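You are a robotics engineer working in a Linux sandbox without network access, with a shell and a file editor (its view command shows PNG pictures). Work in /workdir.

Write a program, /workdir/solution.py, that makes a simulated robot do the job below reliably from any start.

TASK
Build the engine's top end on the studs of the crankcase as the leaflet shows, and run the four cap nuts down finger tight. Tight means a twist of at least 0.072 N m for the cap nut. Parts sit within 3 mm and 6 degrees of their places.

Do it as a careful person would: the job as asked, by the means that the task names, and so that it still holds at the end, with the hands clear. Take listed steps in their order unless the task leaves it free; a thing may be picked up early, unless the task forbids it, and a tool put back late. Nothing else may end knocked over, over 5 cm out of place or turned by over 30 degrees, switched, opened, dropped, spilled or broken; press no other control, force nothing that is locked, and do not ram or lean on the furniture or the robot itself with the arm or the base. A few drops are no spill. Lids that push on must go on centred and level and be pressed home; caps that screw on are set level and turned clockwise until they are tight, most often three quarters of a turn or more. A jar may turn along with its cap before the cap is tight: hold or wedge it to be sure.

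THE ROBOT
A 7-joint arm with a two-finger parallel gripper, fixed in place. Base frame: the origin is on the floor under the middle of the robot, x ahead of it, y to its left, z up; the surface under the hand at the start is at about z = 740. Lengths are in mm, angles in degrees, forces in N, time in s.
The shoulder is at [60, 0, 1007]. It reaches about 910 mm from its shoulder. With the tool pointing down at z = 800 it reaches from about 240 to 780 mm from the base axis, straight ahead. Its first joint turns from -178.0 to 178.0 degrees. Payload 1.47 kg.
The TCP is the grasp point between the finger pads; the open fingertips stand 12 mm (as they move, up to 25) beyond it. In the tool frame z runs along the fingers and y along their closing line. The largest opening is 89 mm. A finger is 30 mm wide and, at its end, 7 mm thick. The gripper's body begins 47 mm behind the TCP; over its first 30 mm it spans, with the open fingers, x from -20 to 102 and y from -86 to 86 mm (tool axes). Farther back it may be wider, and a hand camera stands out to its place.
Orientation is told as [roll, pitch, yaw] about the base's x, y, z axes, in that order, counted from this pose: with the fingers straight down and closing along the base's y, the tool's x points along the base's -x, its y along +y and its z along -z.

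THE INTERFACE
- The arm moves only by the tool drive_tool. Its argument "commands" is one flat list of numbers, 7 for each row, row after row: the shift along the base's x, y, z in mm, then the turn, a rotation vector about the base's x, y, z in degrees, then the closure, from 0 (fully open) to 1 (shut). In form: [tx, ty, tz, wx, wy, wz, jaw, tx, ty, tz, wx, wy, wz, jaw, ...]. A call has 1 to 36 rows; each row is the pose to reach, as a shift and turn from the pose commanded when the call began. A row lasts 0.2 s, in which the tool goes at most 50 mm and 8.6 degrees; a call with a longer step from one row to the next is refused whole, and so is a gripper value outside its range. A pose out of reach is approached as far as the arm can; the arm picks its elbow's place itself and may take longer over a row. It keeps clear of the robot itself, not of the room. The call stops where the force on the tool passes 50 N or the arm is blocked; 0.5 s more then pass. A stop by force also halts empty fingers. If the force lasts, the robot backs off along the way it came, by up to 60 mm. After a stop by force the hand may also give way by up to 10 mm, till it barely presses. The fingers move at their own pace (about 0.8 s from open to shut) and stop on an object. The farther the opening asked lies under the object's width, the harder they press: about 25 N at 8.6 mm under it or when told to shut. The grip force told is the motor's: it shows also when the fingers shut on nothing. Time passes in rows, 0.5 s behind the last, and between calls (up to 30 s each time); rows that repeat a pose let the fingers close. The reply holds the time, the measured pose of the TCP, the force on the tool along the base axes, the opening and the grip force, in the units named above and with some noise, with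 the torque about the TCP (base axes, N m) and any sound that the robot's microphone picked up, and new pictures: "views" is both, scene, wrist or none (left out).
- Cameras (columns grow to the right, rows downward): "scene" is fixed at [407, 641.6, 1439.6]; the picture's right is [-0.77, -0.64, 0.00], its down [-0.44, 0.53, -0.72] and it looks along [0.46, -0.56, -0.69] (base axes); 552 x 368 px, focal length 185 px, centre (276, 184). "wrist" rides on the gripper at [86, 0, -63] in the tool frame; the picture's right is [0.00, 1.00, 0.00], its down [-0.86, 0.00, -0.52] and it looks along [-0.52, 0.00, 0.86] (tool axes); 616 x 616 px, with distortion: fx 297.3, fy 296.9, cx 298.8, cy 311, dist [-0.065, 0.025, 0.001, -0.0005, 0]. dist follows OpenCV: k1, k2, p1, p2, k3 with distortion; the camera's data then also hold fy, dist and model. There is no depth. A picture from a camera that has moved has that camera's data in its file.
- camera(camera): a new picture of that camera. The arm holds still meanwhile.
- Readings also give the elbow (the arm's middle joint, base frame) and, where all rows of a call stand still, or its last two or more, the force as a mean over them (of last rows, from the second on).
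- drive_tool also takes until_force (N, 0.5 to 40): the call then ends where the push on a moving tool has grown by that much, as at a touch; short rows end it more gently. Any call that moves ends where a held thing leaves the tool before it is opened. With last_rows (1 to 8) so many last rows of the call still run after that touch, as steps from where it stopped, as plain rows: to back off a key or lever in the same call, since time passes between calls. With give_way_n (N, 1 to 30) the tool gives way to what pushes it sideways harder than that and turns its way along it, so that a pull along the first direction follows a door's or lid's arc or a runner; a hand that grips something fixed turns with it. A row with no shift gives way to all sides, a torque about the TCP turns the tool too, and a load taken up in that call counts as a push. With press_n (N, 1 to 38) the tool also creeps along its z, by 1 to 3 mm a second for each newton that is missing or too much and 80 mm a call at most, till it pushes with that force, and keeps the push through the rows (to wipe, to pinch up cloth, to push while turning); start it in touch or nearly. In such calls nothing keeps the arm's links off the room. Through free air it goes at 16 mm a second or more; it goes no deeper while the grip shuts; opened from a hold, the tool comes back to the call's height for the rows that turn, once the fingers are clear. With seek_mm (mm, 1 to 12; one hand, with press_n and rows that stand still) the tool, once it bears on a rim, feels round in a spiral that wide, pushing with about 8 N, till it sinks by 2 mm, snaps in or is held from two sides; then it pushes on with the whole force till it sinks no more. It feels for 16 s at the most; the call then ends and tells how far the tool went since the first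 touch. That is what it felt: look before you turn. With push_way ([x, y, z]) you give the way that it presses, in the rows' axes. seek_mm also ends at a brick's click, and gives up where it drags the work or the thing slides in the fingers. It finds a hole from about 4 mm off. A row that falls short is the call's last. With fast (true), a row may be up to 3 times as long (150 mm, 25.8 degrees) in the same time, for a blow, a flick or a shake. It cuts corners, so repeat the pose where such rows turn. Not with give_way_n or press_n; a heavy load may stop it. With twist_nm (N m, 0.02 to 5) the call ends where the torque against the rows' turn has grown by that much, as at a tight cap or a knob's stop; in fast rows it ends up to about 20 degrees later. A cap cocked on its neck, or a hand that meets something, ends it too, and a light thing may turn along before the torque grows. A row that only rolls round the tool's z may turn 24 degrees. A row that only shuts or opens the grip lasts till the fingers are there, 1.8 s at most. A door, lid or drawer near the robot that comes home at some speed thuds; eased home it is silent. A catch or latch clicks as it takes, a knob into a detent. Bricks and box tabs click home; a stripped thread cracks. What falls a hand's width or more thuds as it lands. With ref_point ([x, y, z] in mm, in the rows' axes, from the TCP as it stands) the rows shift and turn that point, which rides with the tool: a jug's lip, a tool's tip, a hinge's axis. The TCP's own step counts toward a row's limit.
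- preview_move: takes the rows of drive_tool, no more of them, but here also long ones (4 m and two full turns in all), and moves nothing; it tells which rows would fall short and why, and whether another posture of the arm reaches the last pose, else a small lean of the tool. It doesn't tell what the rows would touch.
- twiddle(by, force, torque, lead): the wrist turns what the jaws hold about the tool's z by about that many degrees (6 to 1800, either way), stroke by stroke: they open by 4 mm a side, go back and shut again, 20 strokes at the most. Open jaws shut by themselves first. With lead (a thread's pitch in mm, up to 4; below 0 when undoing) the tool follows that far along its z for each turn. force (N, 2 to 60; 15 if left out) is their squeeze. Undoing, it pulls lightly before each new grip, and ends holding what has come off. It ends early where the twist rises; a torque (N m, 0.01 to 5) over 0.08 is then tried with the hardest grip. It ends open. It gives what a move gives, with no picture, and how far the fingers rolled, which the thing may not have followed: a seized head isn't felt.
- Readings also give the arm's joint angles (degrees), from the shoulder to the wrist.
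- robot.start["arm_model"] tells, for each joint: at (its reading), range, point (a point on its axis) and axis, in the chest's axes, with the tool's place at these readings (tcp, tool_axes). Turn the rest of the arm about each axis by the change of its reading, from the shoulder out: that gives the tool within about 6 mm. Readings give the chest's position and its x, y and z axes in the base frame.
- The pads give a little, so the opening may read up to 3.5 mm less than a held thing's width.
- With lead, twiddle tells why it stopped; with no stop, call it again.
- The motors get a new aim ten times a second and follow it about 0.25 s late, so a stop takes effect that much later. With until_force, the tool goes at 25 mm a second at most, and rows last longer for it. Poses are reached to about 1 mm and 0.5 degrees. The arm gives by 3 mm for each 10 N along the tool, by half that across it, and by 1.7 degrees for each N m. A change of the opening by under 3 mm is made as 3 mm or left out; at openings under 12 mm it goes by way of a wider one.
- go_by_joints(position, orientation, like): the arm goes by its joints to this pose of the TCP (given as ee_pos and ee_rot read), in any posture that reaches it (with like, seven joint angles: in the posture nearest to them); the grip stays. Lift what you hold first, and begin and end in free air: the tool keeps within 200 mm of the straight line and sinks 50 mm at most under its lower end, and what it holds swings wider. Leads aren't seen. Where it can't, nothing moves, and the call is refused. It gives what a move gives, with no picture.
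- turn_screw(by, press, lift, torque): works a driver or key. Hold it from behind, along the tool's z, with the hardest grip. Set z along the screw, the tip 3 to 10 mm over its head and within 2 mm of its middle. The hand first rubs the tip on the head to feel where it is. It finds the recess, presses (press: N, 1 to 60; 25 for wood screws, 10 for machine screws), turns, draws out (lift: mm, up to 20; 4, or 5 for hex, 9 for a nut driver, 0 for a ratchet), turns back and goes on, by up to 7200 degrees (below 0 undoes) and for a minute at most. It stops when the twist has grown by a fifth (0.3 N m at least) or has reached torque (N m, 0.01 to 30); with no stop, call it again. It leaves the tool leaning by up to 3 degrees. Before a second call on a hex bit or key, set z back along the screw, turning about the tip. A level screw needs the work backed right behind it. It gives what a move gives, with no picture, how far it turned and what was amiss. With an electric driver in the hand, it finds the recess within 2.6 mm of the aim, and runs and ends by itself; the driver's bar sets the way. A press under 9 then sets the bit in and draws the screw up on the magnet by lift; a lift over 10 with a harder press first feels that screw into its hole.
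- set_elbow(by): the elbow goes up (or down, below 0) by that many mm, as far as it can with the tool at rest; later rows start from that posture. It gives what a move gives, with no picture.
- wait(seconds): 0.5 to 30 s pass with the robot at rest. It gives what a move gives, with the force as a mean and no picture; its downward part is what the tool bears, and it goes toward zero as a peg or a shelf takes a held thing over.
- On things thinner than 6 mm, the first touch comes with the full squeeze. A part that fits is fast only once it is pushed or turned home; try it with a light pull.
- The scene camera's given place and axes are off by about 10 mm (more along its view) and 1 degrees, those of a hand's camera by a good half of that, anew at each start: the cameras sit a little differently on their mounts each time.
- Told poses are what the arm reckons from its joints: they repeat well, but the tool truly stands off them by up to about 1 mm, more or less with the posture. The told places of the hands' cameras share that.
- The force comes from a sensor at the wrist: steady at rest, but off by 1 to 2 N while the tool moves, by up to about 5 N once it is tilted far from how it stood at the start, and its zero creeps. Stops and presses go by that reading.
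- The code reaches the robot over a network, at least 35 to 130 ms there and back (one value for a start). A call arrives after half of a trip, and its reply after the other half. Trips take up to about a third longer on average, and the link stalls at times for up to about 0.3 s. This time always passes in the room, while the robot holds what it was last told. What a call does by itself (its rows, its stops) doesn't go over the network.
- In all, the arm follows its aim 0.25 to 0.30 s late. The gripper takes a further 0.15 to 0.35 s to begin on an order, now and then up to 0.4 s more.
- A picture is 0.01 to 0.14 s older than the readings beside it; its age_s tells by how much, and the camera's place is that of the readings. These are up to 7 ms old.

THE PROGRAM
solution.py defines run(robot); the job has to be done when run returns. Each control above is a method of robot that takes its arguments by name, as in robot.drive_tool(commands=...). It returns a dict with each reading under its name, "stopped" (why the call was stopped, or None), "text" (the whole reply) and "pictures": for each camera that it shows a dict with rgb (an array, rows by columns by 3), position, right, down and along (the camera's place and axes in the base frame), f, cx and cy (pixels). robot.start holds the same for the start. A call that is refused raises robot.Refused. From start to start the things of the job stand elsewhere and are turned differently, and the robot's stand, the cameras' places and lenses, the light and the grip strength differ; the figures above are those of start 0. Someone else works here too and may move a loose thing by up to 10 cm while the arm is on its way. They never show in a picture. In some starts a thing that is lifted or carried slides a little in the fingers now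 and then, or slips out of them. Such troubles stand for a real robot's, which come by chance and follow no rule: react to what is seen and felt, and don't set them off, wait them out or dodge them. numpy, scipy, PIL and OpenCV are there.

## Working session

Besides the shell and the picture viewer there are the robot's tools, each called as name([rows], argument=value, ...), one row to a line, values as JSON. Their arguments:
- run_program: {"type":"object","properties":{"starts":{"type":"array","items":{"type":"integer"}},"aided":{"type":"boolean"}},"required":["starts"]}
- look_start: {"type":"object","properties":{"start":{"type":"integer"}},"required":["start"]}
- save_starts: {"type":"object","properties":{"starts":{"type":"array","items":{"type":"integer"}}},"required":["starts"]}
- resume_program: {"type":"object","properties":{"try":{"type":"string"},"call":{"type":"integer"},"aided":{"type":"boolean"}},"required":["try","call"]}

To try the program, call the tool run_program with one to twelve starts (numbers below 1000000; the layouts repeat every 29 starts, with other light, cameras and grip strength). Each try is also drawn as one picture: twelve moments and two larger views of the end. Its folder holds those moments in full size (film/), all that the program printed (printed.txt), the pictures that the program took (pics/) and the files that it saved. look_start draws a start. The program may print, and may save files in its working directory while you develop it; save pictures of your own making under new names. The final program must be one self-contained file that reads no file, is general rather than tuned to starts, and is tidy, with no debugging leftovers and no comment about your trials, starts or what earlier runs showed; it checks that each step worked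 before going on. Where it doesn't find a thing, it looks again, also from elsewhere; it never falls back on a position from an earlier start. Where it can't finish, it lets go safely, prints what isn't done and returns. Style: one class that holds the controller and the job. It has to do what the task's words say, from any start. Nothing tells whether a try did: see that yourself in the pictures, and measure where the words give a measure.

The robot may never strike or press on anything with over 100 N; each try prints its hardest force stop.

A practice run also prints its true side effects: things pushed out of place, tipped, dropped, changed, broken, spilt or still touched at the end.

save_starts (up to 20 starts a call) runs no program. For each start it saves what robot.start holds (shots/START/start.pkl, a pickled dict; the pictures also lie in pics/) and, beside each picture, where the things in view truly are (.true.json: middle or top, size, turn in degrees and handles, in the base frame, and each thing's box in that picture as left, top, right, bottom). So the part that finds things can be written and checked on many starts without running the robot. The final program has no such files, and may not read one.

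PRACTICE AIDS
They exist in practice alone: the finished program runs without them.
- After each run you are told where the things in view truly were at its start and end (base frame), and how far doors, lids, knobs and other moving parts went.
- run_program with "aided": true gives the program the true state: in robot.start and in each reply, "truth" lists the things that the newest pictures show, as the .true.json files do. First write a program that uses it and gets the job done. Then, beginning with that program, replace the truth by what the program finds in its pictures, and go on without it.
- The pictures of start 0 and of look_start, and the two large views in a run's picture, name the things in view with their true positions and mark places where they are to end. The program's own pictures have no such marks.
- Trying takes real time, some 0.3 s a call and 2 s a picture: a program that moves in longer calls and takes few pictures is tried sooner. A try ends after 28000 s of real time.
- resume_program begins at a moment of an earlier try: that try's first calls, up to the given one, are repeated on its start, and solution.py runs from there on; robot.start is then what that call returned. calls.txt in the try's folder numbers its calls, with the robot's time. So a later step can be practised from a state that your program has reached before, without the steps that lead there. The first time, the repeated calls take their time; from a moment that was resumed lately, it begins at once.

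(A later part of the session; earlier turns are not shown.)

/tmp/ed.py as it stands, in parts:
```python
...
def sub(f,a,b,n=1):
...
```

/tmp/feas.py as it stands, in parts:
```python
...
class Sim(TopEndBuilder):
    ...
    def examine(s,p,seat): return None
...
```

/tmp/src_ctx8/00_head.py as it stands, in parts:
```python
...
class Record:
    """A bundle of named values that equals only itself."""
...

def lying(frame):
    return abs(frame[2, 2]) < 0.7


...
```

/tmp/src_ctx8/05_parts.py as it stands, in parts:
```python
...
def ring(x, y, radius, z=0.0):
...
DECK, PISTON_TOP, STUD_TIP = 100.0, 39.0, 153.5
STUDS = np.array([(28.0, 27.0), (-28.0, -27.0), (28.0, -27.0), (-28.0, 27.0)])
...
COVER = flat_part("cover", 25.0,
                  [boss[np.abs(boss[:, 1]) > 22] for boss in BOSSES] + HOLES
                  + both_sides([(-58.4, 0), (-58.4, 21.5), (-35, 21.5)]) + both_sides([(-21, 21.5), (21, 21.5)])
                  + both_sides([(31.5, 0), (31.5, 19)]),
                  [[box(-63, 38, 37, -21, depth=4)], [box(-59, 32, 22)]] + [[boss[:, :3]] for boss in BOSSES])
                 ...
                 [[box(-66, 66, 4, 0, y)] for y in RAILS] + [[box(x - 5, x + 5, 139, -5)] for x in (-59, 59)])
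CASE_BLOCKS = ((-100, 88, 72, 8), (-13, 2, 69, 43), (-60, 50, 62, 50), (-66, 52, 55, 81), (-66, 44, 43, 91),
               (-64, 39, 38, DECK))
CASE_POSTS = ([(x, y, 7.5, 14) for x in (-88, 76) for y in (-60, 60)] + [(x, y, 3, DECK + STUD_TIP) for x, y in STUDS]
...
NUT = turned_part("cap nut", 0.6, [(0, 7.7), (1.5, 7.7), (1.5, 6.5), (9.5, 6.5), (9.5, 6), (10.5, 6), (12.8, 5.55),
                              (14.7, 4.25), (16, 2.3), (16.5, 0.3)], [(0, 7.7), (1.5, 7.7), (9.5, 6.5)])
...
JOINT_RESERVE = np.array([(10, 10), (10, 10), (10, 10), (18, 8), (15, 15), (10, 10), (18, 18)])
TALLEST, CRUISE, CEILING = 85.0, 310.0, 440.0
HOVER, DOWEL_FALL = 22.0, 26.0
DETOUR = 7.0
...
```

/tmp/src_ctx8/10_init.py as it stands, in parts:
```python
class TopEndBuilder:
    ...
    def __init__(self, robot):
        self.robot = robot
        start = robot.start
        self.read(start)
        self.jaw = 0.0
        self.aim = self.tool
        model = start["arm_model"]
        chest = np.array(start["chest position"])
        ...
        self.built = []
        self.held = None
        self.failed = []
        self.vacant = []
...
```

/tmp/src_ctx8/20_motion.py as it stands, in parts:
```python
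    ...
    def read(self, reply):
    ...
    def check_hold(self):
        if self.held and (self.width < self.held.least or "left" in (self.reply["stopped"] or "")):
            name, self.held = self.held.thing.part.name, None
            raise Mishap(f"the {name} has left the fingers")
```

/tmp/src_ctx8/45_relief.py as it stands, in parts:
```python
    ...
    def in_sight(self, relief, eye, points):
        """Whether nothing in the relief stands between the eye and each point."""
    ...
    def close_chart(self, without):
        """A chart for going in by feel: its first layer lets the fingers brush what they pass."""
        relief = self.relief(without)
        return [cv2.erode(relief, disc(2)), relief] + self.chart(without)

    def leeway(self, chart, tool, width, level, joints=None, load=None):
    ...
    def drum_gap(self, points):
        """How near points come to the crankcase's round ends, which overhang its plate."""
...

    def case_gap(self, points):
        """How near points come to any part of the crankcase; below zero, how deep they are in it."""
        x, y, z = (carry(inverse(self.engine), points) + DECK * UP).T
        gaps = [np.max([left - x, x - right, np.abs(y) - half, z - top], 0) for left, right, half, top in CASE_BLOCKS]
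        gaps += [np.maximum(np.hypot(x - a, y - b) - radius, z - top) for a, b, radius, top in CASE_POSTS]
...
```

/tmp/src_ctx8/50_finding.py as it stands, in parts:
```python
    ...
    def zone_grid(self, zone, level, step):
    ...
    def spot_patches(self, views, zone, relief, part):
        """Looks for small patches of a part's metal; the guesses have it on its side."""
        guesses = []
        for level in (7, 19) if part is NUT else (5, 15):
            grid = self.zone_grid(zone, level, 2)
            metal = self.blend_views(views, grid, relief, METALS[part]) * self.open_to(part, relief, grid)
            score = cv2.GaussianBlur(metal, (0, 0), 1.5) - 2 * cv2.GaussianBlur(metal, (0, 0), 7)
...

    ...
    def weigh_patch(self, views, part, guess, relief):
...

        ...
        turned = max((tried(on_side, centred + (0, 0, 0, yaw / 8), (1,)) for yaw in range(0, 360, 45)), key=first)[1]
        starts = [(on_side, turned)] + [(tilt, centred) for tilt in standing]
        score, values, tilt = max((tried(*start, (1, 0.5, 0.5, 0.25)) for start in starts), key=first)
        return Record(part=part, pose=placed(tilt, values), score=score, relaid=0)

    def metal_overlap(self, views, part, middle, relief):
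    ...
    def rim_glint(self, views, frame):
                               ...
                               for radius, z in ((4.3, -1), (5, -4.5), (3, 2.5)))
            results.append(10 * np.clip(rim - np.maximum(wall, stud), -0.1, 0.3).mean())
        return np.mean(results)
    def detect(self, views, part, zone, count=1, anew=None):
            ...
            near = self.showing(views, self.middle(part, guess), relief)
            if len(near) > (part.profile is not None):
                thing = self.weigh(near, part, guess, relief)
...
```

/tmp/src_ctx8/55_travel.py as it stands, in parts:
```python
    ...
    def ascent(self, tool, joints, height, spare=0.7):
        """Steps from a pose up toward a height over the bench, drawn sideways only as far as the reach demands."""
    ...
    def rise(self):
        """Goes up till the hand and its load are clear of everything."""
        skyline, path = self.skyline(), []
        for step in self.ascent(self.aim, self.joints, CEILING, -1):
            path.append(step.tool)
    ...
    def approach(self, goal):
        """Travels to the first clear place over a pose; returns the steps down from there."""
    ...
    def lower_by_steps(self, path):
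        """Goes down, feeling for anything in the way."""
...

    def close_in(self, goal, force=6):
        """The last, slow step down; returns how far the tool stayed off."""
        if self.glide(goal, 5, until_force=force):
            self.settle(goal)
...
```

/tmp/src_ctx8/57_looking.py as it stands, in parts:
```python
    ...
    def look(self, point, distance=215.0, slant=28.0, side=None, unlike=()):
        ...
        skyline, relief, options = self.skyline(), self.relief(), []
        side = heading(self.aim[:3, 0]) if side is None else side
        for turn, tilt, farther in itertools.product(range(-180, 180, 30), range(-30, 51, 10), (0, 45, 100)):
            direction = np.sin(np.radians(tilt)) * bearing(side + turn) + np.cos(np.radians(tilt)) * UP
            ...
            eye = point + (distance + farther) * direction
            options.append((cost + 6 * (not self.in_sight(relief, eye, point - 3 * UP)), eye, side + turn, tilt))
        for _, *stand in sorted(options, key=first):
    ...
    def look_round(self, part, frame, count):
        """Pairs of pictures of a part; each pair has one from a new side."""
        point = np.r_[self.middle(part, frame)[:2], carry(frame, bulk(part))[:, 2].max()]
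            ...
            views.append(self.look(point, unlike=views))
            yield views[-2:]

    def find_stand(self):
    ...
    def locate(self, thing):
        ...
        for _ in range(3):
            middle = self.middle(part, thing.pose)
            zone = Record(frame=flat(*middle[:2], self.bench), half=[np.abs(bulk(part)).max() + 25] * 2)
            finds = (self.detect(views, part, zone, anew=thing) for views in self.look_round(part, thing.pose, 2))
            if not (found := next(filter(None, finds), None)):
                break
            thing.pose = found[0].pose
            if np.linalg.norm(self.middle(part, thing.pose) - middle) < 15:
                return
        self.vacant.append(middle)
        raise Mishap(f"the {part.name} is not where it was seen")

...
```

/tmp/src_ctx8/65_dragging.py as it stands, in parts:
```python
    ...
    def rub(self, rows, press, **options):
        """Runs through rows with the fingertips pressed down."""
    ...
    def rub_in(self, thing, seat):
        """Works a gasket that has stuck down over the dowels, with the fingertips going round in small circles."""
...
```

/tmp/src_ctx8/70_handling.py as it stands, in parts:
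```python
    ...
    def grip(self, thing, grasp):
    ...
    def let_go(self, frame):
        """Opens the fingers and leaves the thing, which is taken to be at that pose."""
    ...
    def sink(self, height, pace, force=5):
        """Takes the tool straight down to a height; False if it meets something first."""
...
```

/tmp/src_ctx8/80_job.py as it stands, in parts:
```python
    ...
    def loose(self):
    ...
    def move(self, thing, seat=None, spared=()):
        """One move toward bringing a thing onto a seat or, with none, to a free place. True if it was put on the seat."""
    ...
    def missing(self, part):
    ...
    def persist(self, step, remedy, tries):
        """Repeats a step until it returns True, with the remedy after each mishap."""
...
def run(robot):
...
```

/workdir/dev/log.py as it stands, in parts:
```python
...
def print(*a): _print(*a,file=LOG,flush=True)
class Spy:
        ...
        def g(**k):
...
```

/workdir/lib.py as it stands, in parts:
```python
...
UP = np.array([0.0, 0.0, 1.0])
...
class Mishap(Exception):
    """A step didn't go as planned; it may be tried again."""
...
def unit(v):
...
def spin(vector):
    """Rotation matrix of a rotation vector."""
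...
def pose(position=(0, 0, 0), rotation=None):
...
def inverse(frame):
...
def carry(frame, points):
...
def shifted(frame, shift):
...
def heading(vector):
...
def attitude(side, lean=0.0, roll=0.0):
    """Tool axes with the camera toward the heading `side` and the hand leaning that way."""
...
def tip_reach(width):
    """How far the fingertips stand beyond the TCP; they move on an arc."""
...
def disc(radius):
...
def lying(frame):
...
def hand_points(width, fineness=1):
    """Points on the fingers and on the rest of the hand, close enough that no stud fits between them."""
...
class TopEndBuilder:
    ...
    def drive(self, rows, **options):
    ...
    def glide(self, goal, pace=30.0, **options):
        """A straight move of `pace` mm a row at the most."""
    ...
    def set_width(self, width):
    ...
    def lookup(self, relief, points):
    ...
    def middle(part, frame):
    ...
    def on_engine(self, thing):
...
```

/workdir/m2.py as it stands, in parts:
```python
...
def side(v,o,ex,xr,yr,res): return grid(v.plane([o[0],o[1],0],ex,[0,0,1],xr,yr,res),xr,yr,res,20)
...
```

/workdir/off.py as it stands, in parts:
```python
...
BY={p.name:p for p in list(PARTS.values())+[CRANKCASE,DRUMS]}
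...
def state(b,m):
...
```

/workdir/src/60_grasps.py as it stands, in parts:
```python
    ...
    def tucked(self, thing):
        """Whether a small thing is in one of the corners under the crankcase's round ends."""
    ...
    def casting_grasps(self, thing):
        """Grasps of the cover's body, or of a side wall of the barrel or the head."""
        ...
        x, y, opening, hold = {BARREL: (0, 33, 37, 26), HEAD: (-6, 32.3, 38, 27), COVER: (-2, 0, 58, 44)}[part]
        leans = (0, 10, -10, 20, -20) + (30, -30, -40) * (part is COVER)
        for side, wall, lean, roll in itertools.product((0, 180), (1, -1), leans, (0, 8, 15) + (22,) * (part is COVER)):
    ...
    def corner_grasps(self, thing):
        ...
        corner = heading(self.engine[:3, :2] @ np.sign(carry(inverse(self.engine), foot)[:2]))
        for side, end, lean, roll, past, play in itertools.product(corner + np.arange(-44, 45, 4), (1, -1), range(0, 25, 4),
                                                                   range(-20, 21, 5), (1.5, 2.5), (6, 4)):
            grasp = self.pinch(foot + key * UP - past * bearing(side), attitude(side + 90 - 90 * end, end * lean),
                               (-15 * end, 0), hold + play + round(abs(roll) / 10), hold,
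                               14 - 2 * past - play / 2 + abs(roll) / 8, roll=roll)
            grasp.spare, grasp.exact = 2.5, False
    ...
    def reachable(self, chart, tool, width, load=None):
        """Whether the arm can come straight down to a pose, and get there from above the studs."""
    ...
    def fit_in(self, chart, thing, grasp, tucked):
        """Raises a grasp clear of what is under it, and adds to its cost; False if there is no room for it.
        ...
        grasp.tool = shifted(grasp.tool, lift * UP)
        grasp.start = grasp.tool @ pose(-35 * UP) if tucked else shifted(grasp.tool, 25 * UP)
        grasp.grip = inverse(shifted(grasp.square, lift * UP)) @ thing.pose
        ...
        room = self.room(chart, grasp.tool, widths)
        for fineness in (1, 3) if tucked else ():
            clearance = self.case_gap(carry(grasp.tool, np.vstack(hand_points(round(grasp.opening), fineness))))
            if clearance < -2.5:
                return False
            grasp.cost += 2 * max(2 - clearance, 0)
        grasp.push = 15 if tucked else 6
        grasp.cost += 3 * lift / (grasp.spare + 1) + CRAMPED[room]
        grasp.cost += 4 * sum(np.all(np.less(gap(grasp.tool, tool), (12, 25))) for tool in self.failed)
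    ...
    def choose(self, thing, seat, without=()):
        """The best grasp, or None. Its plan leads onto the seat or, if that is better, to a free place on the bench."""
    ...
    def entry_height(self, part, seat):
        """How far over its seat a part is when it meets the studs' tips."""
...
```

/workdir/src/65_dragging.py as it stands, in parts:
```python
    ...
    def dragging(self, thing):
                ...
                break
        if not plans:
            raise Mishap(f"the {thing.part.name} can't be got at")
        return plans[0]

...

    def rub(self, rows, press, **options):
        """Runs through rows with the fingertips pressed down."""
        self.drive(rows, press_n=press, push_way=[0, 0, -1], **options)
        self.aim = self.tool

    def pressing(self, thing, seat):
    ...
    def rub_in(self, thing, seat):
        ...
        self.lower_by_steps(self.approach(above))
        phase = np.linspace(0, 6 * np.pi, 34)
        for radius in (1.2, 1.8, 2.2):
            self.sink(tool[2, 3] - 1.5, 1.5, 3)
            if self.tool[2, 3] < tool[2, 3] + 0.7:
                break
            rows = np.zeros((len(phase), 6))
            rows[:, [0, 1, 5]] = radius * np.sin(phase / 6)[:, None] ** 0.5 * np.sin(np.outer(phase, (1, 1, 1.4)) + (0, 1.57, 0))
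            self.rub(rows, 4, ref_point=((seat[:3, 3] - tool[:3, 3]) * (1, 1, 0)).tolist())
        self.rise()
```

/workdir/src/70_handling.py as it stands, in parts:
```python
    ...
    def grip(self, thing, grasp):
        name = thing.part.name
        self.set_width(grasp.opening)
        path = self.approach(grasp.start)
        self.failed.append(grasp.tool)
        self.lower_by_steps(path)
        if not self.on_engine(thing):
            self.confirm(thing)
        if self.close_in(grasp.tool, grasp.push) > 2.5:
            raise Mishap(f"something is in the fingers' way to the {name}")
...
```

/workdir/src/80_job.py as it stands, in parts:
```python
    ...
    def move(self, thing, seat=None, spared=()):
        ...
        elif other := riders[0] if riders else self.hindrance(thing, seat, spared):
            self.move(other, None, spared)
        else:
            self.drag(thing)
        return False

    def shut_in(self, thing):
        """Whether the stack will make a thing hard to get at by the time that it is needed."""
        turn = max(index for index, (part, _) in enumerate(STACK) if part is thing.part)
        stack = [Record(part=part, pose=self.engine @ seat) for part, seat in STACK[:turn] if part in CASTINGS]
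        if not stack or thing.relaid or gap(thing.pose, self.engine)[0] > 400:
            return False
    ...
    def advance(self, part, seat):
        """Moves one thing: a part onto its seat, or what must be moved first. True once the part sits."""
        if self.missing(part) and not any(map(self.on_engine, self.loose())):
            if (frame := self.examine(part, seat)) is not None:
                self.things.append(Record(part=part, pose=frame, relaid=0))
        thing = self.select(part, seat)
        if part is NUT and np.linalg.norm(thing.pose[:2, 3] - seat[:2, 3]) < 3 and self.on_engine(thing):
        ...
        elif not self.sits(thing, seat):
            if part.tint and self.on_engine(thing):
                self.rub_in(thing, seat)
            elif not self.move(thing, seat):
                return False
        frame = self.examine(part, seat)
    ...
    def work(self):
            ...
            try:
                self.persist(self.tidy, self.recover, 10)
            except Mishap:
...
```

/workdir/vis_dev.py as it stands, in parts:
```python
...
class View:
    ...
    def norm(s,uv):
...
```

```bash
cd /workdir && cat /tmp/ed.py && cat > /tmp/e1.py <<'E'
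import sys; sys.path.insert(0,'/tmp')
from ed import *
# --- tucked things
sub('45_relief.py','''        """A chart for going in by feel: its first layer lets the fingers brush what they pass."""
        relief = self.relief(without)
        return [cv2.erode(relief, disc(2)), relief] + self.chart(without)
''','''        """A chart for tight places: its first layer has no margin."""
        return [self.relief(without)] + self.chart(without)
''')
sub('45_relief.py','''    def case_gap(self, points):
        """How near points come to any part of the crankcase; below zero, how deep they are in it."""
        x, y, z = (carry(inverse(self.engine), points) + DECK * UP).T
''','''    def case_gap(self, tool, width, fineness=3):
        """How near the hand comes to any part of the crankcase; below zero, how deep it is in it."""
        points = carry(tool, np.vstack(hand_points(round(width), fineness)))
        x, y, z = (carry(inverse(self.engine), points) + DECK * UP).T
''')
sub('60_grasps.py','''        for fineness in (1, 3) if tucked else ():
            clearance = self.case_gap(carry(grasp.tool, np.vstack(hand_points(round(grasp.opening), fineness))))
            if clearance < -2.5:
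                return False
            grasp.cost += 2 * max(2 - clearance, 0)
        grasp.push = 15 if tucked else 6
''','''        for fineness in (1, 3) if tucked else ():
            clearance = min(self.case_gap(grasp.tool, width, fineness) for width in widths)
            if clearance < 0.4:
                return False
            grasp.cost += 2 * max(2 - clearance, 0)
''')
sub('60_grasps.py','''(1, -1), range(0, 25, 4),
                                                                   range(-20, 21, 5), (1.5, 2.5), (6, 4)):''','''(1, -1), range(0, 25, 4),
                                                                   range(-10, 11, 5), (3, 5), (6, 4)):''')
sub('60_grasps.py','14 - 2 * past - play / 2 + abs(roll) / 8','14 - 1.5 * past - play / 2 + abs(roll) / 4')
sub('70_handling.py','self.close_in(grasp.tool, grasp.push)','self.close_in(grasp.tool)')
sub('55_travel.py','''    def close_in(self, goal, force=6):
        """The last, slow step down; returns how far the tool stayed off."""
        if self.glide(goal, 5, until_force=force):''','''    def close_in(self, goal):
        """The last, slow step down; returns how far the tool stayed off."""
        if self.glide(goal, 5, until_force=6):''')
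sub('55_travel.py','''        skyline, path = self.skyline(), []
        for step in self.ascent(self.aim, self.joints, CEILING, -1):''','''        fingers = carry(self.aim, hand_points(round(self.width))[0])
        if min(self.drum_gap(fingers + lift * UP) for lift in (10, 20, 30)) < 2:
            self.glide(self.aim @ pose(-SLANT_IN * UP), 5, until_force=20)
        skyline, path = self.skyline(), []
        for step in self.ascent(self.aim, self.joints, CEILING, -1):''')
sub('60_grasps.py','pose(-35 * UP)','pose(-SLANT_IN * UP)')
sub('05_parts.py','HOVER, DOWEL_FALL = 22.0, 26.0','HOVER, SLANT_IN, DOWEL_FALL = 22.0, 35.0, 26.0')
sub('65_dragging.py','''    def rub(self, rows, press, **options):
        """Runs through rows with the fingertips pressed down."""
        self.drive(rows, press_n=press, push_way=[0, 0, -1], **options)
        self.aim = self.tool
''','''    def rub(self, rows, press, way=-UP, **options):
        """Runs through rows with the fingers pressed against something."""
        self.drive(rows, press_n=press, push_way=way.tolist(), **options)
        self.aim = self.tool

    def rolling(self, thing):
        """How to roll a thing that stands in a corner outward along the crankcase's end, or None.

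        The shut fingers start with their narrow side 3 mm off it, slanted to pass under the round end.
        """
        part, foot = thing.part, self.middle(thing.part, thing.pose) - thing.part.height / 2 * UP
        x, y, _ = carry(inverse(self.engine), foot)
        away, outward, radius = np.sign(x) * self.engine[:3, 0], np.sign(y) * self.engine[:3, 1], part.profile[0, 1]
        slack, length = max(x - CASE_BODY[1], CASE_BODY[0] - x) - radius, min(12, 2 * (CASE_BODY[2] + 1 - abs(y)))
        if lying(thing.pose) or slack > 16 or length < 3:
            return None
        chart, under = self.chart([thing]), self.close_chart([thing, self.drums])
        pinch, stroke = -(3 + slack) * away, length * outward
        for height, ahead, roll, end in itertools.product((3.5, 5.5, 7.5, 9), (0, 2), (36, 30, 24, 20, 16), (1, -1)):
            rotation = spin(roll * np.cross(UP, outward)) @ attitude(heading(end * away))
            corner = (-15 * end, 7 * np.sign(rotation[:, 1] @ outward), tip_reach(0))
            tool = pose(foot + (radius + 3) * away + ahead * outward + height * UP - rotation @ corner, rotation)
            stages = [shifted(tool, shift) for shift in (0, pinch, pinch + stroke)]
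            if all(self.case_gap(stage, 0) > 0.7 and self.reachable(under, stage, 0) for stage in stages) \\
                    and self.reachable(chart, tool @ pose(-SLANT_IN * UP), 0):
                return tool, pinch, stroke
        return None

    def roll_out(self, thing, tool, pinch, stroke):
        self.set_width(0)
        self.lower_by_steps(self.approach(tool @ pose(-SLANT_IN * UP)))
        if self.close_in(tool) > 2.5:
            raise Mishap(f"something is in the fingers' way to the {thing.part.name}")
        self.glide(shifted(tool, pinch + 2 * unit(pinch)), 1.5, until_force=3)
        self.rub(np.outer(np.r_[0, 0:9] / 8, np.r_[stroke, 0, 0, 0]), 4, unit(pinch))
        self.glide(shifted(self.aim, -3 * unit(pinch)), 2)
        thing.pose = shifted(thing.pose, pinch - 3 * unit(pinch) + stroke / 2)
        self.rise()
''')
sub('05_parts.py','''CASE_BLOCKS = ((-100, 88, 72, 8), (-13, 2, 69, 43), (-60, 50, 62, 50), (-66, 52, 55, 81), (-66, 44, 43, 91),
               (-64, 39, 38, DECK))''','''CASE_BODY = (-66, 52, 55, 81)
CASE_BLOCKS = ((-100, 88, 72, 8), (-13, 2, 69, 43), (-60, 50, 62, 50), CASE_BODY, (-66, 44, 43, 91), (-64, 39, 38, DECK))''')
sub('80_job.py','''            self.move(other, None, spared)
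        else:''','''            self.move(other, None, spared)
        elif self.tucked(thing) and (plan := self.rolling(thing)):
            self.roll_out(thing, *plan)
        else:''')
sub('80_job.py','''        """Whether the stack will make a thing hard to get at by the time that it is needed."""
''','''        """Whether the stack will make a thing hard to get at by the time that it is needed."""
        if self.tucked(thing):
            return True
''')
# --- looking
sub('57_looking.py','''            options.append((cost + 6 * (not self.in_sight(relief, eye, point - 3 * UP)), eye, side + turn, tilt))''',
'''            cost += 7 * (1 - self.in_sight(relief, eye, spots).mean())
            options.append((cost, eye, side + turn, tilt))''')
sub('57_looking.py','''        side = heading(self.aim[:3, 0]) if side is None else side
''','''        side, spots = heading(self.aim[:3, 0]) if side is None else side, point + ring(0, 0, 4.5, -4)[::3, :3]
''')
sub('57_looking.py','''        """Pairs of pictures of a part; each pair has one from a new side."""''','''        """Pairs of pictures of a part from different sides; pictures are taken as they are needed."""''')
sub('57_looking.py','''            yield views[-2:]
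''','''            yield from ([view, views[-1]] for view in views[-2:-4:-1])
''')
sub('57_looking.py','''            middle = self.middle(part, thing.pose)
            zone = Record''','''            middle = self.middle(part, thing.pose)
            self.vacant.append(middle)
            zone = Record''')
sub('57_looking.py','''            thing.pose = found[0].pose
            if np.linalg.norm(self.middle(part, thing.pose) - middle) < 15:
                return
        self.vacant.append(middle)
''','''            thing.pose = found[0].pose
            self.vacant.pop()
            if np.linalg.norm(self.middle(part, thing.pose) - middle) < 15:
                return
''')
E
python3 /tmp/e1.py; cat /tmp/feas.py | head -60; ls /workdir/shots | head -50 | tr '\n' ' '
```

```text
import re
def sub(f,a,b,n=1):
    s=open('/workdir/src/'+f).read()
    assert s.count(a)>=1,(f,a)
    assert n==0 or s.count(a)==n,(f,a,s.count(a))
    open('/workdir/src/'+f,'w').write(s.replace(a,b))
def between(f,a,b,new):
    s=open('/workdir/src/'+f).read(); i=s.index(a); j=s.index(b,i) if b else len(s)
    open('/workdir/src/'+f,'w').write(s[:i]+new+s[j:])
import sys; sys.path.insert(0,'/workdir'); sys.path.insert(0,'/tmp')
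from off import *
np.set_printoptions(precision=1,suppress=True,linewidth=200)
P={p.name:p for p in list(PARTS.values())+[CRANKCASE]}
def full(n):
    b=load(n); b.area=b.E
    T,b.ground,b.bench_top=pickle.load(open('/tmp/full%d.pk'%n,'rb'))
    b.things=[Record(part=P[k],pose=p,relaid=0) for k,p in T]; b.engine=b.things[0].pose; b.built=[]; b.drums=Record(part=DRUMS,pose=b.engine); b.things.append(b.drums)
    for t in b.things:
        if t.part is CAMSHAFT: t.pose[2,3]+=1.5
        if t.part is NUT:
            d,q=compare(b,t,b.TR)
            if q['tilt']<20: t.pose=pose(np.r_[q['centre'][:2],q['foot_top_z'][0]])
    return b
class Sim(TopEndBuilder):
    def locate(s,t): pass
    def recover(s): pass
    def survey(s): return True
    def free_hand(s): pass
    def take(s,t,g):
        lean,roll=np.degrees(np.arcsin(g.tool[2,:2])); s.g=g; s.t=t
        s.out+=' %s%.0f%s/%.1f'%(t.part.name[0]+t.part.name[-1],-lean+0,'r%.0f'%roll if abs(roll)>4 else '',g.cost)
    def put_on(s,seat): s.t.pose=seat; return True
    def examine(s,p,seat): return None
    def recheck_nuts(s): pass
    def install(s,p,seat):
        if not s.built: s.out+=' ||'
        super().install(p,seat)
    def put_down(b):
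        t,g=b.t,b.g
        pl=b.parking(b.chart([t]),t.part,b.sites(t),g.grip,g.widths); t.relaid+=1; F=pl.rest
        if t.part in(NUT,DOWEL):
            tl=angle_between(F[:3,2],UP); b.out+='P%.0f'%tl; z=carry(F,bulk(t.part))[:,2].min()
            F=pose(np.r_[F[:2,3],z]) if tl<40 else pose(np.r_[F[:2,3],z+7.6],spin(UP*heading(F[:3,2]))@spin((0,98,0)))
        else: b.out+='P'
        t.pose=F
    def drag(s,t):
        t0=time.time(); tool,shift=s.dragging(t); lean,roll=np.degrees(np.arcsin(tool[2,:2]))
        s.out+=' [DRAG %s %s by %s lean %.0f roll %.0f %.0fs]'%(t.part.name,carry(inverse(s.area),t.pose[:3,3]),s.area[:3,:3].T@shift,-lean,roll,time.time()-t0); t.pose=shifted(t.pose,shift)
        t.pose[2,3]+=s.lookup(s.relief([t]),t.pose[:3,3])-carry(t.pose,bulk(t.part))[:,2].min()
if __name__=='__main__':
  for n in map(int,sys.argv[1:]):
    b=full(n); b.__class__=Sim; b.out='%2d r%3.0f|'%(n,np.linalg.norm((b.engine[:3,3]-b.shoulder)[:2])); t0=time.time()
    import io
    with contextlib.redirect_stdout(io.StringIO()) as o: b.work()
    print(b.out,'%.0fs'%(time.time()-t0),o.getvalue().replace('The top end is built and its four cap nuts are tight.','').strip()[:300],flush=True)
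0 1 10 11 12 13 14 15 16 17 18 19 2 29 2900 2901 2902 2903 2904 2905 2906 2907 2908 2909 2910 2911 2912 2913 2914 2915 2916 2917 2918 2919 3 30 31 32 33 34 35 36 37 38 39 4 40 41 42 43 
```

```bash
cd /workdir && cat > /tmp/e2.py <<'E'
import sys; sys.path.insert(0,'/tmp')
from ed import *
import glob
for f in glob.glob('/workdir/src/*.py'):
    s=open(f).read(); open(f,'w').write(s.replace('self.vacant','self.doubtful'))
sub('10_init.py','        self.held = None\n','        self.held = self.strayed = None\n')
sub('20_motion.py','''            name, self.held = self.held.thing.part.name, None
            raise Mishap(f"the {name} has left the fingers")''','''            self.strayed, self.held = self.held.thing.part, None
            raise Mishap(f"the {self.strayed.name} has left the fingers")''')
sub('70_handling.py','''            self.set_width(grasp.opening)
            raise Mishap(f"the fingers did not get the {name}")
        self.things.remove(thing)
''','''            self.set_width(grasp.opening)
            if thing not in self.built:
                self.things.remove(thing)
                self.strayed = thing.part
            raise Mishap(f"the fingers did not get the {name}")
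        self.things.remove(thing)
''')
sub('50_finding.py','results.append(10 * np.clip(rim','results.append(5 * np.clip(rim')
sub('50_finding.py','''        guesses = []
        for level in (7, 19) if part is NUT else (5, 15):
            grid = self.zone_grid(zone, level, 2)
            metal''','''        guesses, grids = [], [self.zone_grid(zone, level, 2) for level in ((7, 19) if part is NUT else (5, 15))]
        if part is NUT and self.built:
            grids.append(grids[0] + (self.lookup(relief, grids[0]) - self.bench)[..., None] * UP)
        for grid in grids:
            metal''')
sub('50_finding.py','''        starts = [(on_side, turned)] + [(tilt, centred) for tilt in standing]
''','''        starts = [(on_side, turned)] + [(tilt, centred) for tilt in standing]
        if part is NUT and np.linalg.norm(carry(inverse(self.engine), middle)[:2] - STUDS, axis=1).min() < 5:
            starts = [(0, centred + (0, 0, lift, 0)) for lift in (0, 3, 6)]
''')
sub('50_finding.py','''            if len(near) > (part.profile is not None):''','''            if len(near) > (part.profile is not None) and np.linalg.norm((guess[:3, 3] - self.shoulder)[:2]) < FARTHEST:''')
sub('05_parts.py','TALLEST, CRUISE, CEILING = 85.0, 310.0, 440.0','TALLEST, CRUISE, CEILING, FARTHEST = 85.0, 310.0, 440.0, 930.0')
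sub('65_dragging.py','''        if not plans:
            raise''','''        if not plans:
            self.doubtful.append(self.middle(thing.part, thing.pose))
            raise''')
sub('65_dragging.py','''        phase = np.linspace(0, 6 * np.pi, 34)
        for radius in (1.2, 1.8, 2.2):
            self.sink(tool[2, 3] - 1.5, 1.5, 3)
            if self.tool[2, 3] < tool[2, 3] + 0.7:
                break
            rows = np.zeros((len(phase), 6))
            rows[:, [0, 1, 5]] = radius * np.sin(phase / 6)[:, None] ** 0.5 * np.sin(np.outer(phase, (1, 1, 1.4)) + (0, 1.57, 0))
            self.rub(rows, 4, ref_point=((seat[:3, 3] - tool[:3, 3]) * (1, 1, 0)).tolist())
        self.rise()
''','''        for radius in (1.2, 1.8, 2.2):
            self.sink(tool[2, 3] - 1.5, 1.5, 3)
            if self.tool[2, 3] < tool[2, 3] + 0.7:
                break
            self.rub(circling(radius), 4, ref_point=((seat[:3, 3] - tool[:3, 3]) * (1, 1, 0)).tolist())
        self.rise()

    def shake_down(self, thing, seat):
        """Works a casting that has stuck down the studs, held by its top and going round in small circles."""
        chart = self.chart([thing])
        grasps = [grasp for grasp in self.casting_grasps(thing) if grasp.exact and self.fit_in(chart, thing, grasp, False)]
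        for grasp in sorted(grasps, key=lambda grasp: grasp.cost):
            if all(self.reachable(chart, shifted(grasp.tool, -drop * UP), grasp.opening) for drop in (0, 6)):
                break
        else:
            raise Mishap(f"the {thing.part.name} can't be got at")
        self.grip(thing, grasp)
        start = self.aim
        for radius in (1.5, 2.5):
            if self.sink(max(start[2, 3] - 5, start[2, 3] + seat[2, 3] - thing.pose[2, 3]), 1, 6):
                break
            self.drive(circling(radius) - (0, 0, 2, 0, 0, 0), ref_point=((seat[:3, 3] - start[:3, 3]) * (1, 1, 0)).tolist())
            self.aim = shifted(self.aim, -2 * UP)
        self.let_go(seat)

    def coax(self, thing, seat):
        """Brings down a flat part that has stuck on the studs; False if it is better lifted off and put on anew."""
        off = thing.pose[:3, 3] - seat[:3, 3]
        thing.relaid += 1
        if np.hypot(*off[:2]) > 5 or off[2] > self.entry_height(thing.part, seat) - 5 or thing.relaid % 3 == 0:
            if self.choose(thing, seat):
                return False
        (self.rub_in if thing.part.tint else self.shake_down)(thing, seat)
        return True
''')
sub('00_head.py','''def lying(frame):''','''def circling(radius):
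    """Rows that go round three times in a circle that grows and shrinks again, and rock about the vertical."""
    phase = np.linspace(0, 6 * np.pi, 34)
    rows = np.zeros((len(phase), 6))
    rows[:, [0, 1, 5]] = np.sin(np.outer(phase, (1, 1, 1.4)) + (0, np.pi / 2, 0))
    return radius * np.abs(np.sin(phase / 6))[:, None] ** 0.5 * rows


def lying(frame):''')
sub('60_grasps.py','''        leans = (0, 10, -10, 20, -20) + (30, -30, -40) * (part is COVER)''','''        leans = (0, 10, -10, 20, -20) + (30, -30, 38, -40) * (part is COVER or bool(self.on_engine(thing)))''')
sub('80_job.py','''        if self.missing(part) and not any(map(self.on_engine, self.loose())):
            if (frame := self.examine(part, seat)) is not None:
                self.things.append(Record(part=part, pose=frame, relaid=0))
''','''        if self.strayed is part and self.missing(part) and (frame := self.examine(part, seat)) is not None:
            self.things.append(Record(part=part, pose=frame, relaid=0))
        self.strayed = None
''')
sub('80_job.py','''            if part.tint and self.on_engine(thing):
                self.rub_in(thing, seat)
            elif not self.move(thing, seat):
                return False''','''            stuck = part.profile is None and self.on_engine(thing)
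            if not (stuck and self.coax(thing, seat) or self.move(thing, seat)):
                return False''')
sub('80_job.py','self.persist(self.tidy, self.recover, 10)','self.persist(self.tidy, self.recover, 14)')
E
python3 /tmp/e2.py && ./mk.sh log.py && cat > /tmp/a3.py <<'E'
import sys; sys.path.insert(0,'/workdir'); sys.path.insert(0,'/tmp')
from off import *
from feas import Sim
np.set_printoptions(precision=1,suppress=True,linewidth=200)
for n in sys.argv[1:]:
    b=run('041_start'+n); m=[m for m in b.M if m['tag']=='confirm' and any(b.tucked(Record(part=BY[k],pose=p)) and np.allclose(p,m['info'][1]) for k,p,_ in m['things'] if k in('dowel','cap nut'))][0]
    state(b,m); b.things=[t for t in b.things if t not in b.built]; b.built=[]
    t=[t for t in b.things if b.tucked(t)][0]
    for k in range(5):
        t0=time.time(); g=b.choose(t,None); P=carry(inverse(b.engine),t.pose[:3,3])
        if g:
            R=b.engine[:3,:3].T@g.tool[:3,:3]
            print(n,P,'grasp head %.0f lean %.0f roll %.0f open %.0f cost %.1f'%(heading(R[:,0]),-np.degrees(np.arcsin(R[2,0])),np.degrees(np.arcsin(R[2,1])),g.opening,g.cost),'grip',g.grip[:3,3],'gap %.1f %.1f'%(b.case_gap(g.tool,g.opening),b.case_gap(g.tool,g.hold)),'%.0fs'%(time.time()-t0)); 
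        p=b.rolling(t)
        if not p: print(n,P,'no roll'); break
        T,pinch,stroke=p; print(n,P,'roll',(b.engine[:3,:3].T@T[:3,2]).round(2),carry(inverse(b.engine),T[:3,3]),b.engine[:3,:3].T@pinch,np.linalg.norm(stroke).round(1),'%.0fs'%(time.time()-t0))
        t.pose=shifted(t.pose,pinch-3*unit(pinch)+stroke/2)
E
(python3 /tmp/a3.py 76 59 > /tmp/r1.txt 2>&1 & python3 /tmp/a3.py 73 > /tmp/r2.txt 2>&1; wait); cat /tmp/r1.txt /tmp/r2.txt
```

```text
76 [-73.7  46.9 -91.7] roll [-0.  -0.4 -0.9] [-96.7  50.4 -59.1] [ 5.7 -0.   0. ] 12.0 3s
76 [-71.   52.9 -91.7] grasp head 151 lean 12 roll -10 open 15 cost 28.0 grip [-9.3 -0.  36.6] gap 1.1 0.5 2s
76 [-71.   52.9 -91.7] roll [-0.  -0.4 -0.9] [-94.   56.4 -59.1] [ 3. -0.  0.] 6.1 2s
76 [-71.   56.  -91.7] grasp head 147 lean 8 roll -10 open 17 cost 17.7 grip [-10.4  -0.   35. ] gap 2.2 1.9 3s
76 [-71.   56.  -91.7] no roll
59 [ 63.6 -51.9 -92. ] grasp head -37 lean 4 roll 0 open 17 cost 23.4 grip [-11.4   0.   33.3] gap 1.0 0.9 1s
59 [ 63.6 -51.9 -92. ] roll [-0.   0.6 -0.8] [ 89.3 -60.5 -60.7] [-6.9 -0.   0. ] 8.2 2s
59 [ 59.7 -56.  -92. ] grasp head -33 lean 4 roll -10 open 20 cost 23.2 grip [-11.4  -0.   32.4] gap 1.5 0.9 1s
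59 [ 59.7 -56.  -92. ] no roll
73 [-121.9  -19.  -100. ] grasp head 165 lean -0 roll 0 open 26 cost 8.2 grip [-11.    0.   28.4] gap 8.1 8.1 1s
73 [-121.9  -19.  -100. ] no roll
```

```bash
cd /workdir && ls && cat mk.sh && wc -l src/* dev/* && cat dev/log.py
```

```text
__pycache__
base_dev.py
cal0.npy
cal0.py
dev
last.sh
lg.sh
lib.py
m2.py
m3.py
meas.py
mk.sh
mont.py
off.py
par.sh
pics
runs
shots
solution.py
src
start0
t1.py
v
vis_dev.py
#!/bin/bash
cd /workdir; cat src/[0-9]*.py > lib.py; cp lib.py solution.py
for f in "$@"; do cat dev/$f >> solution.py; done
python3 -m py_compile solution.py
   208 src/00_head.py
   138 src/05_parts.py
    28 src/10_init.py
   117 src/20_motion.py
   126 src/30_camera.py
    90 src/40_edges.py
    98 src/45_relief.py
   265 src/50_finding.py
   100 src/55_travel.py
   145 src/57_looking.py
   274 src/60_grasps.py
   167 src/65_dragging.py
   160 src/70_handling.py
   160 src/80_job.py
    21 dev/arm.py
     7 dev/e1.py
   101 dev/log.py
    38 dev/probe.py
    13 dev/restore.py
    48 dev/survey.py
    31 dev/x.py
  2335 total


import pickle, time, traceback, json, os, sys
T0=time.time()
LOG=open("log.txt","w")
_print=print
np.set_printoptions(precision=1,suppress=True,linewidth=200)
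def print(*a): _print(*a,file=LOG,flush=True)
class Spy:
    def __init__(s,robot): s.r=robot; s.start=robot.start; s.Refused=robot.Refused; s.n=0; s.calls=open('moves.txt','w')
    def __getattr__(s,name):
        f=getattr(s.r,name)
        def g(**k):
            s.n+=1; r=f(**k); o={a:b for a,b in k.items() if a!='commands'}
            _print(s.n,name,len(k.get('commands',[]))//7,o,'t',r.get('t'),r.get('ee_pos'),r.get('ee_rot'),'F',r.get('mean force',r.get('wrist_force')),'w',r.get('gripper_width'),r.get('gripper_force'),'q',r.get('joint angles'),file=s.calls,flush=True)
            snd=[(a,b) for a,b in r.items() if 'sound' in a and b]
            if r.get('stopped') or snd or 'seek_mm' in k or name=='twiddle':
                extra={a:b for a,b in r.items() if a not in ('t','ee_pos','ee_rot','wrist_force','ft_torque','gripper_width','gripper_force','joint angles','elbow','text','pictures','truth','stopped','mean force') and not a.startswith('chest')}
                print('      #%d %s z%.1f F%s w%.1f'%(s.n,name[:5],r['ee_pos'][2],r['wrist_force'],r['gripper_width']),str(r.get('stopped'))[:150],extra or '')
                _print(r['text'],file=s.calls,flush=True)
            return r
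        return g
TRUE={BASE_GASKET:('base gasket',12.4),FIRE_GASKET:('fire ring gasket',12.4),COVER_GASKET:('cover gasket',12.4),BARREL:('new cylinder barrel',7.9),HEAD:('new cylinder head',7.9),COVER:('finned cam cover',12.4),DOWEL:('hollow dowel',0),NUT:('cap nut',0),CAMSHAFT:('new camshaft',0),BLOCK:('dowel block',0),RACK:('gasket rest',0)}
class Dev(TopEndBuilder):
    tag=''
    def __init__(s,robot):
        s.meta=[]; s.truth=[]
        super().__init__(Spy(robot))
    def say(s,*a): print('%4.0f'%s.reply['t'],*a)
    def snap(s):
        v=super().snap(); s.truth=s.reply.get('truth') or []; v.n=s.robot.n
        s.meta.append(dict(n=s.robot.n,tag=s.tag,told=v.told,tool=v.tool,width=v.width,lens=v.lens,dist=v.dist,truth=s.truth,joints=s.joints,
             held=s.held and (s.held.thing.part.name,s.held.grip),things=[(t.part.name,t.pose,t in s.built) for t in s.things],info=getattr(s,'info',None)))
        s.dump(); return v
    def dump(s):
        pickle.dump(dict(meta=s.meta,mount=s.mount,told_axes=s.told_axes,area=s.area,engine=s.engine,start={k:v for k,v in s.robot.start.items() if k!='pictures'}),open('meta.pk','wb'))
    def err(s,part,F):
        if part not in TRUE: return ''
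        name,off=TRUE[part]; c=s.middle(part,F) if part.profile is not None else carry(F,(-off,0,-part.height/2))
        T=[t for t in s.truth if t['name']==name]
        if not T: return ''
        t=min(T,key=lambda t:np.linalg.norm(c-t['centre']))
        return 'true-est %s tilt %s/%.0f'%(s.engine[:3,:3].T@(t['centre']-c),t.get('tilt'),angle_between(F[:3,2],UP))+(' yaw %.1f'%wrap(t['yaw']-heading(F[:3,0] if part.profile is None else F[:3,2])) if part not in(DOWEL,NUT) else '')
    def where(s,t): return '%s %s r%.0f'%(t.part.name,np.round(carry(inverse(s.area),t.pose[:3,3])).astype(int).tolist(),np.linalg.norm((t.pose[:3,3]-s.shoulder)[:2]))
    def survey(s):
        s.tag='survey'; super().survey(); s.say('engine',s.engine[:3,3],round(heading(s.engine[:3,0]),2)); return True
    def calibrate(s,V):
        n=super().calibrate(V); s.say('cal',n); return n
    def take_stock(s,V):
        super().take_stock(V); s.say('stock',' '.join('%s%.2f'%(t.part.name[0]+t.part.name[-1],t.score) for t in s.things if t not in s.built and hasattr(t,'score')))
        pickle.dump((s.ground,s.bench_top),open('ground.pk','wb'))
    def scan(s):
        s.tag='scan'; return super().scan()
    def locate(s,t):
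        s.tag='locate'; s.info=(t.part.name,t.pose); old=t.pose; super().locate(t); s.say('  locate',s.where(t),'moved %.1f'%gap(old,t.pose)[0],s.err(t.part,t.pose))
    def take(s,t,g):
        s.tag='confirm'; s.info=(t.part.name,t.pose)
        s.say('  take',t.part.name,'lean %.0f roll %.0f open %.0f cost %.1f'%(-np.degrees(np.arcsin(g.tool[2,0])),np.degrees(np.arcsin(g.tool[2,1])),g.opening,g.cost),'seat' if g.seats else 'PARK','TUCKED' if abs(g.start[2,3]-g.tool[2,3]-25)>.01 else '')
        super().take(t,g); s.say('  held w%.1f'%s.width)
    def weigh(s,V,p,g,r):
        t=super().weigh(V,p,g,r)
        if s.tag=='confirm': s.say('  confirm %.2f'%t.score,s.middle(p,t.pose)-s.middle(p,g),s.err(p,g))
        return t
    def find_fitted(s,V,p,seat):
        sc,F=super().find_fitted(V,p,seat); s.say('  fitted %.2f'%sc,s.engine[:3,:3].T@(s.middle(p,F)-s.middle(p,seat)),'tilt %.1f'%angle_between(F[:3,2],seat[:3,2])); return sc,F
    def dragging(s,t):
        T,d=super().dragging(t); s.say('  DRAG',s.where(t),d,T[2,:2]); return T,d
    def shut_in(s,t):
        r=super().shut_in(t)
        if r: s.say('shut in',s.where(t))
        return r
    def swing(s,g,q):
        r=super().swing(g,q)
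        if not r: s.say('  swing refused')
        return r
    def inspect(s):
        s.tag='inspect'; g=s.held.grip; p=s.held.thing.part
        if p.profile is not None and s.width<40: s.snap()
        super().inspect(); h=s.held.grip
        s.say('  inspect',h[:3,3]-g[:3,3],turn_of(h@inverse(g)),s.err(p,s.tool@h))
    def lower(s,e,h):
        super().lower(e,h); s.say('  lowered to %+.1f'%(s.tool[2,3]-h),s.force)
    def put_down(s):
        t=s.held.thing; super().put_down(); s.say('  parked',s.where(t))
    def examine(s,p,seat):
        s.tag='sits'; s.info=(p.name,seat); r=super().examine(p,seat); s.say('  examined',None if r is None else s.sits(Record(part=p,pose=r),seat),s.err(p,seat)); return r
    def rub(s,rows,press,**k):
        z=s.tool[2,3]; super().rub(rows,press,**k); s.say('  rubbed z %.1f -> %.1f'%(z,s.tool[2,3]),s.force)
    def pressing(s,t,seat):
        T=super().pressing(t,seat); s.say('  pressing z %.1f lean %.0f'%(T[2,3],-np.degrees(np.arcsin(T[2,0])))); return T
    def run_down(s,h):
        super().run_down(h); s.say('  tight at %+.1f'%(s.tool[2,3]-h))
    def recheck_nuts(s):
        s.say('== recheck #%d'%s.robot.n); super().recheck_nuts()
    def install(s,p,seat):
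        s.say('==',p.name,'#%d'%s.robot.n,'real %.0f'%(time.time()-T0)); super().install(p,seat)
def run(robot):
    t0=time.time(); cv2.setNumThreads(1)
    try: Dev(robot).work()
    except Exception: print(traceback.format_exc())
    print('real',round(time.time()-t0),'cpu',round(time.process_time()),'MB',__import__('resource').getrusage(0).ru_maxrss//1024)
```

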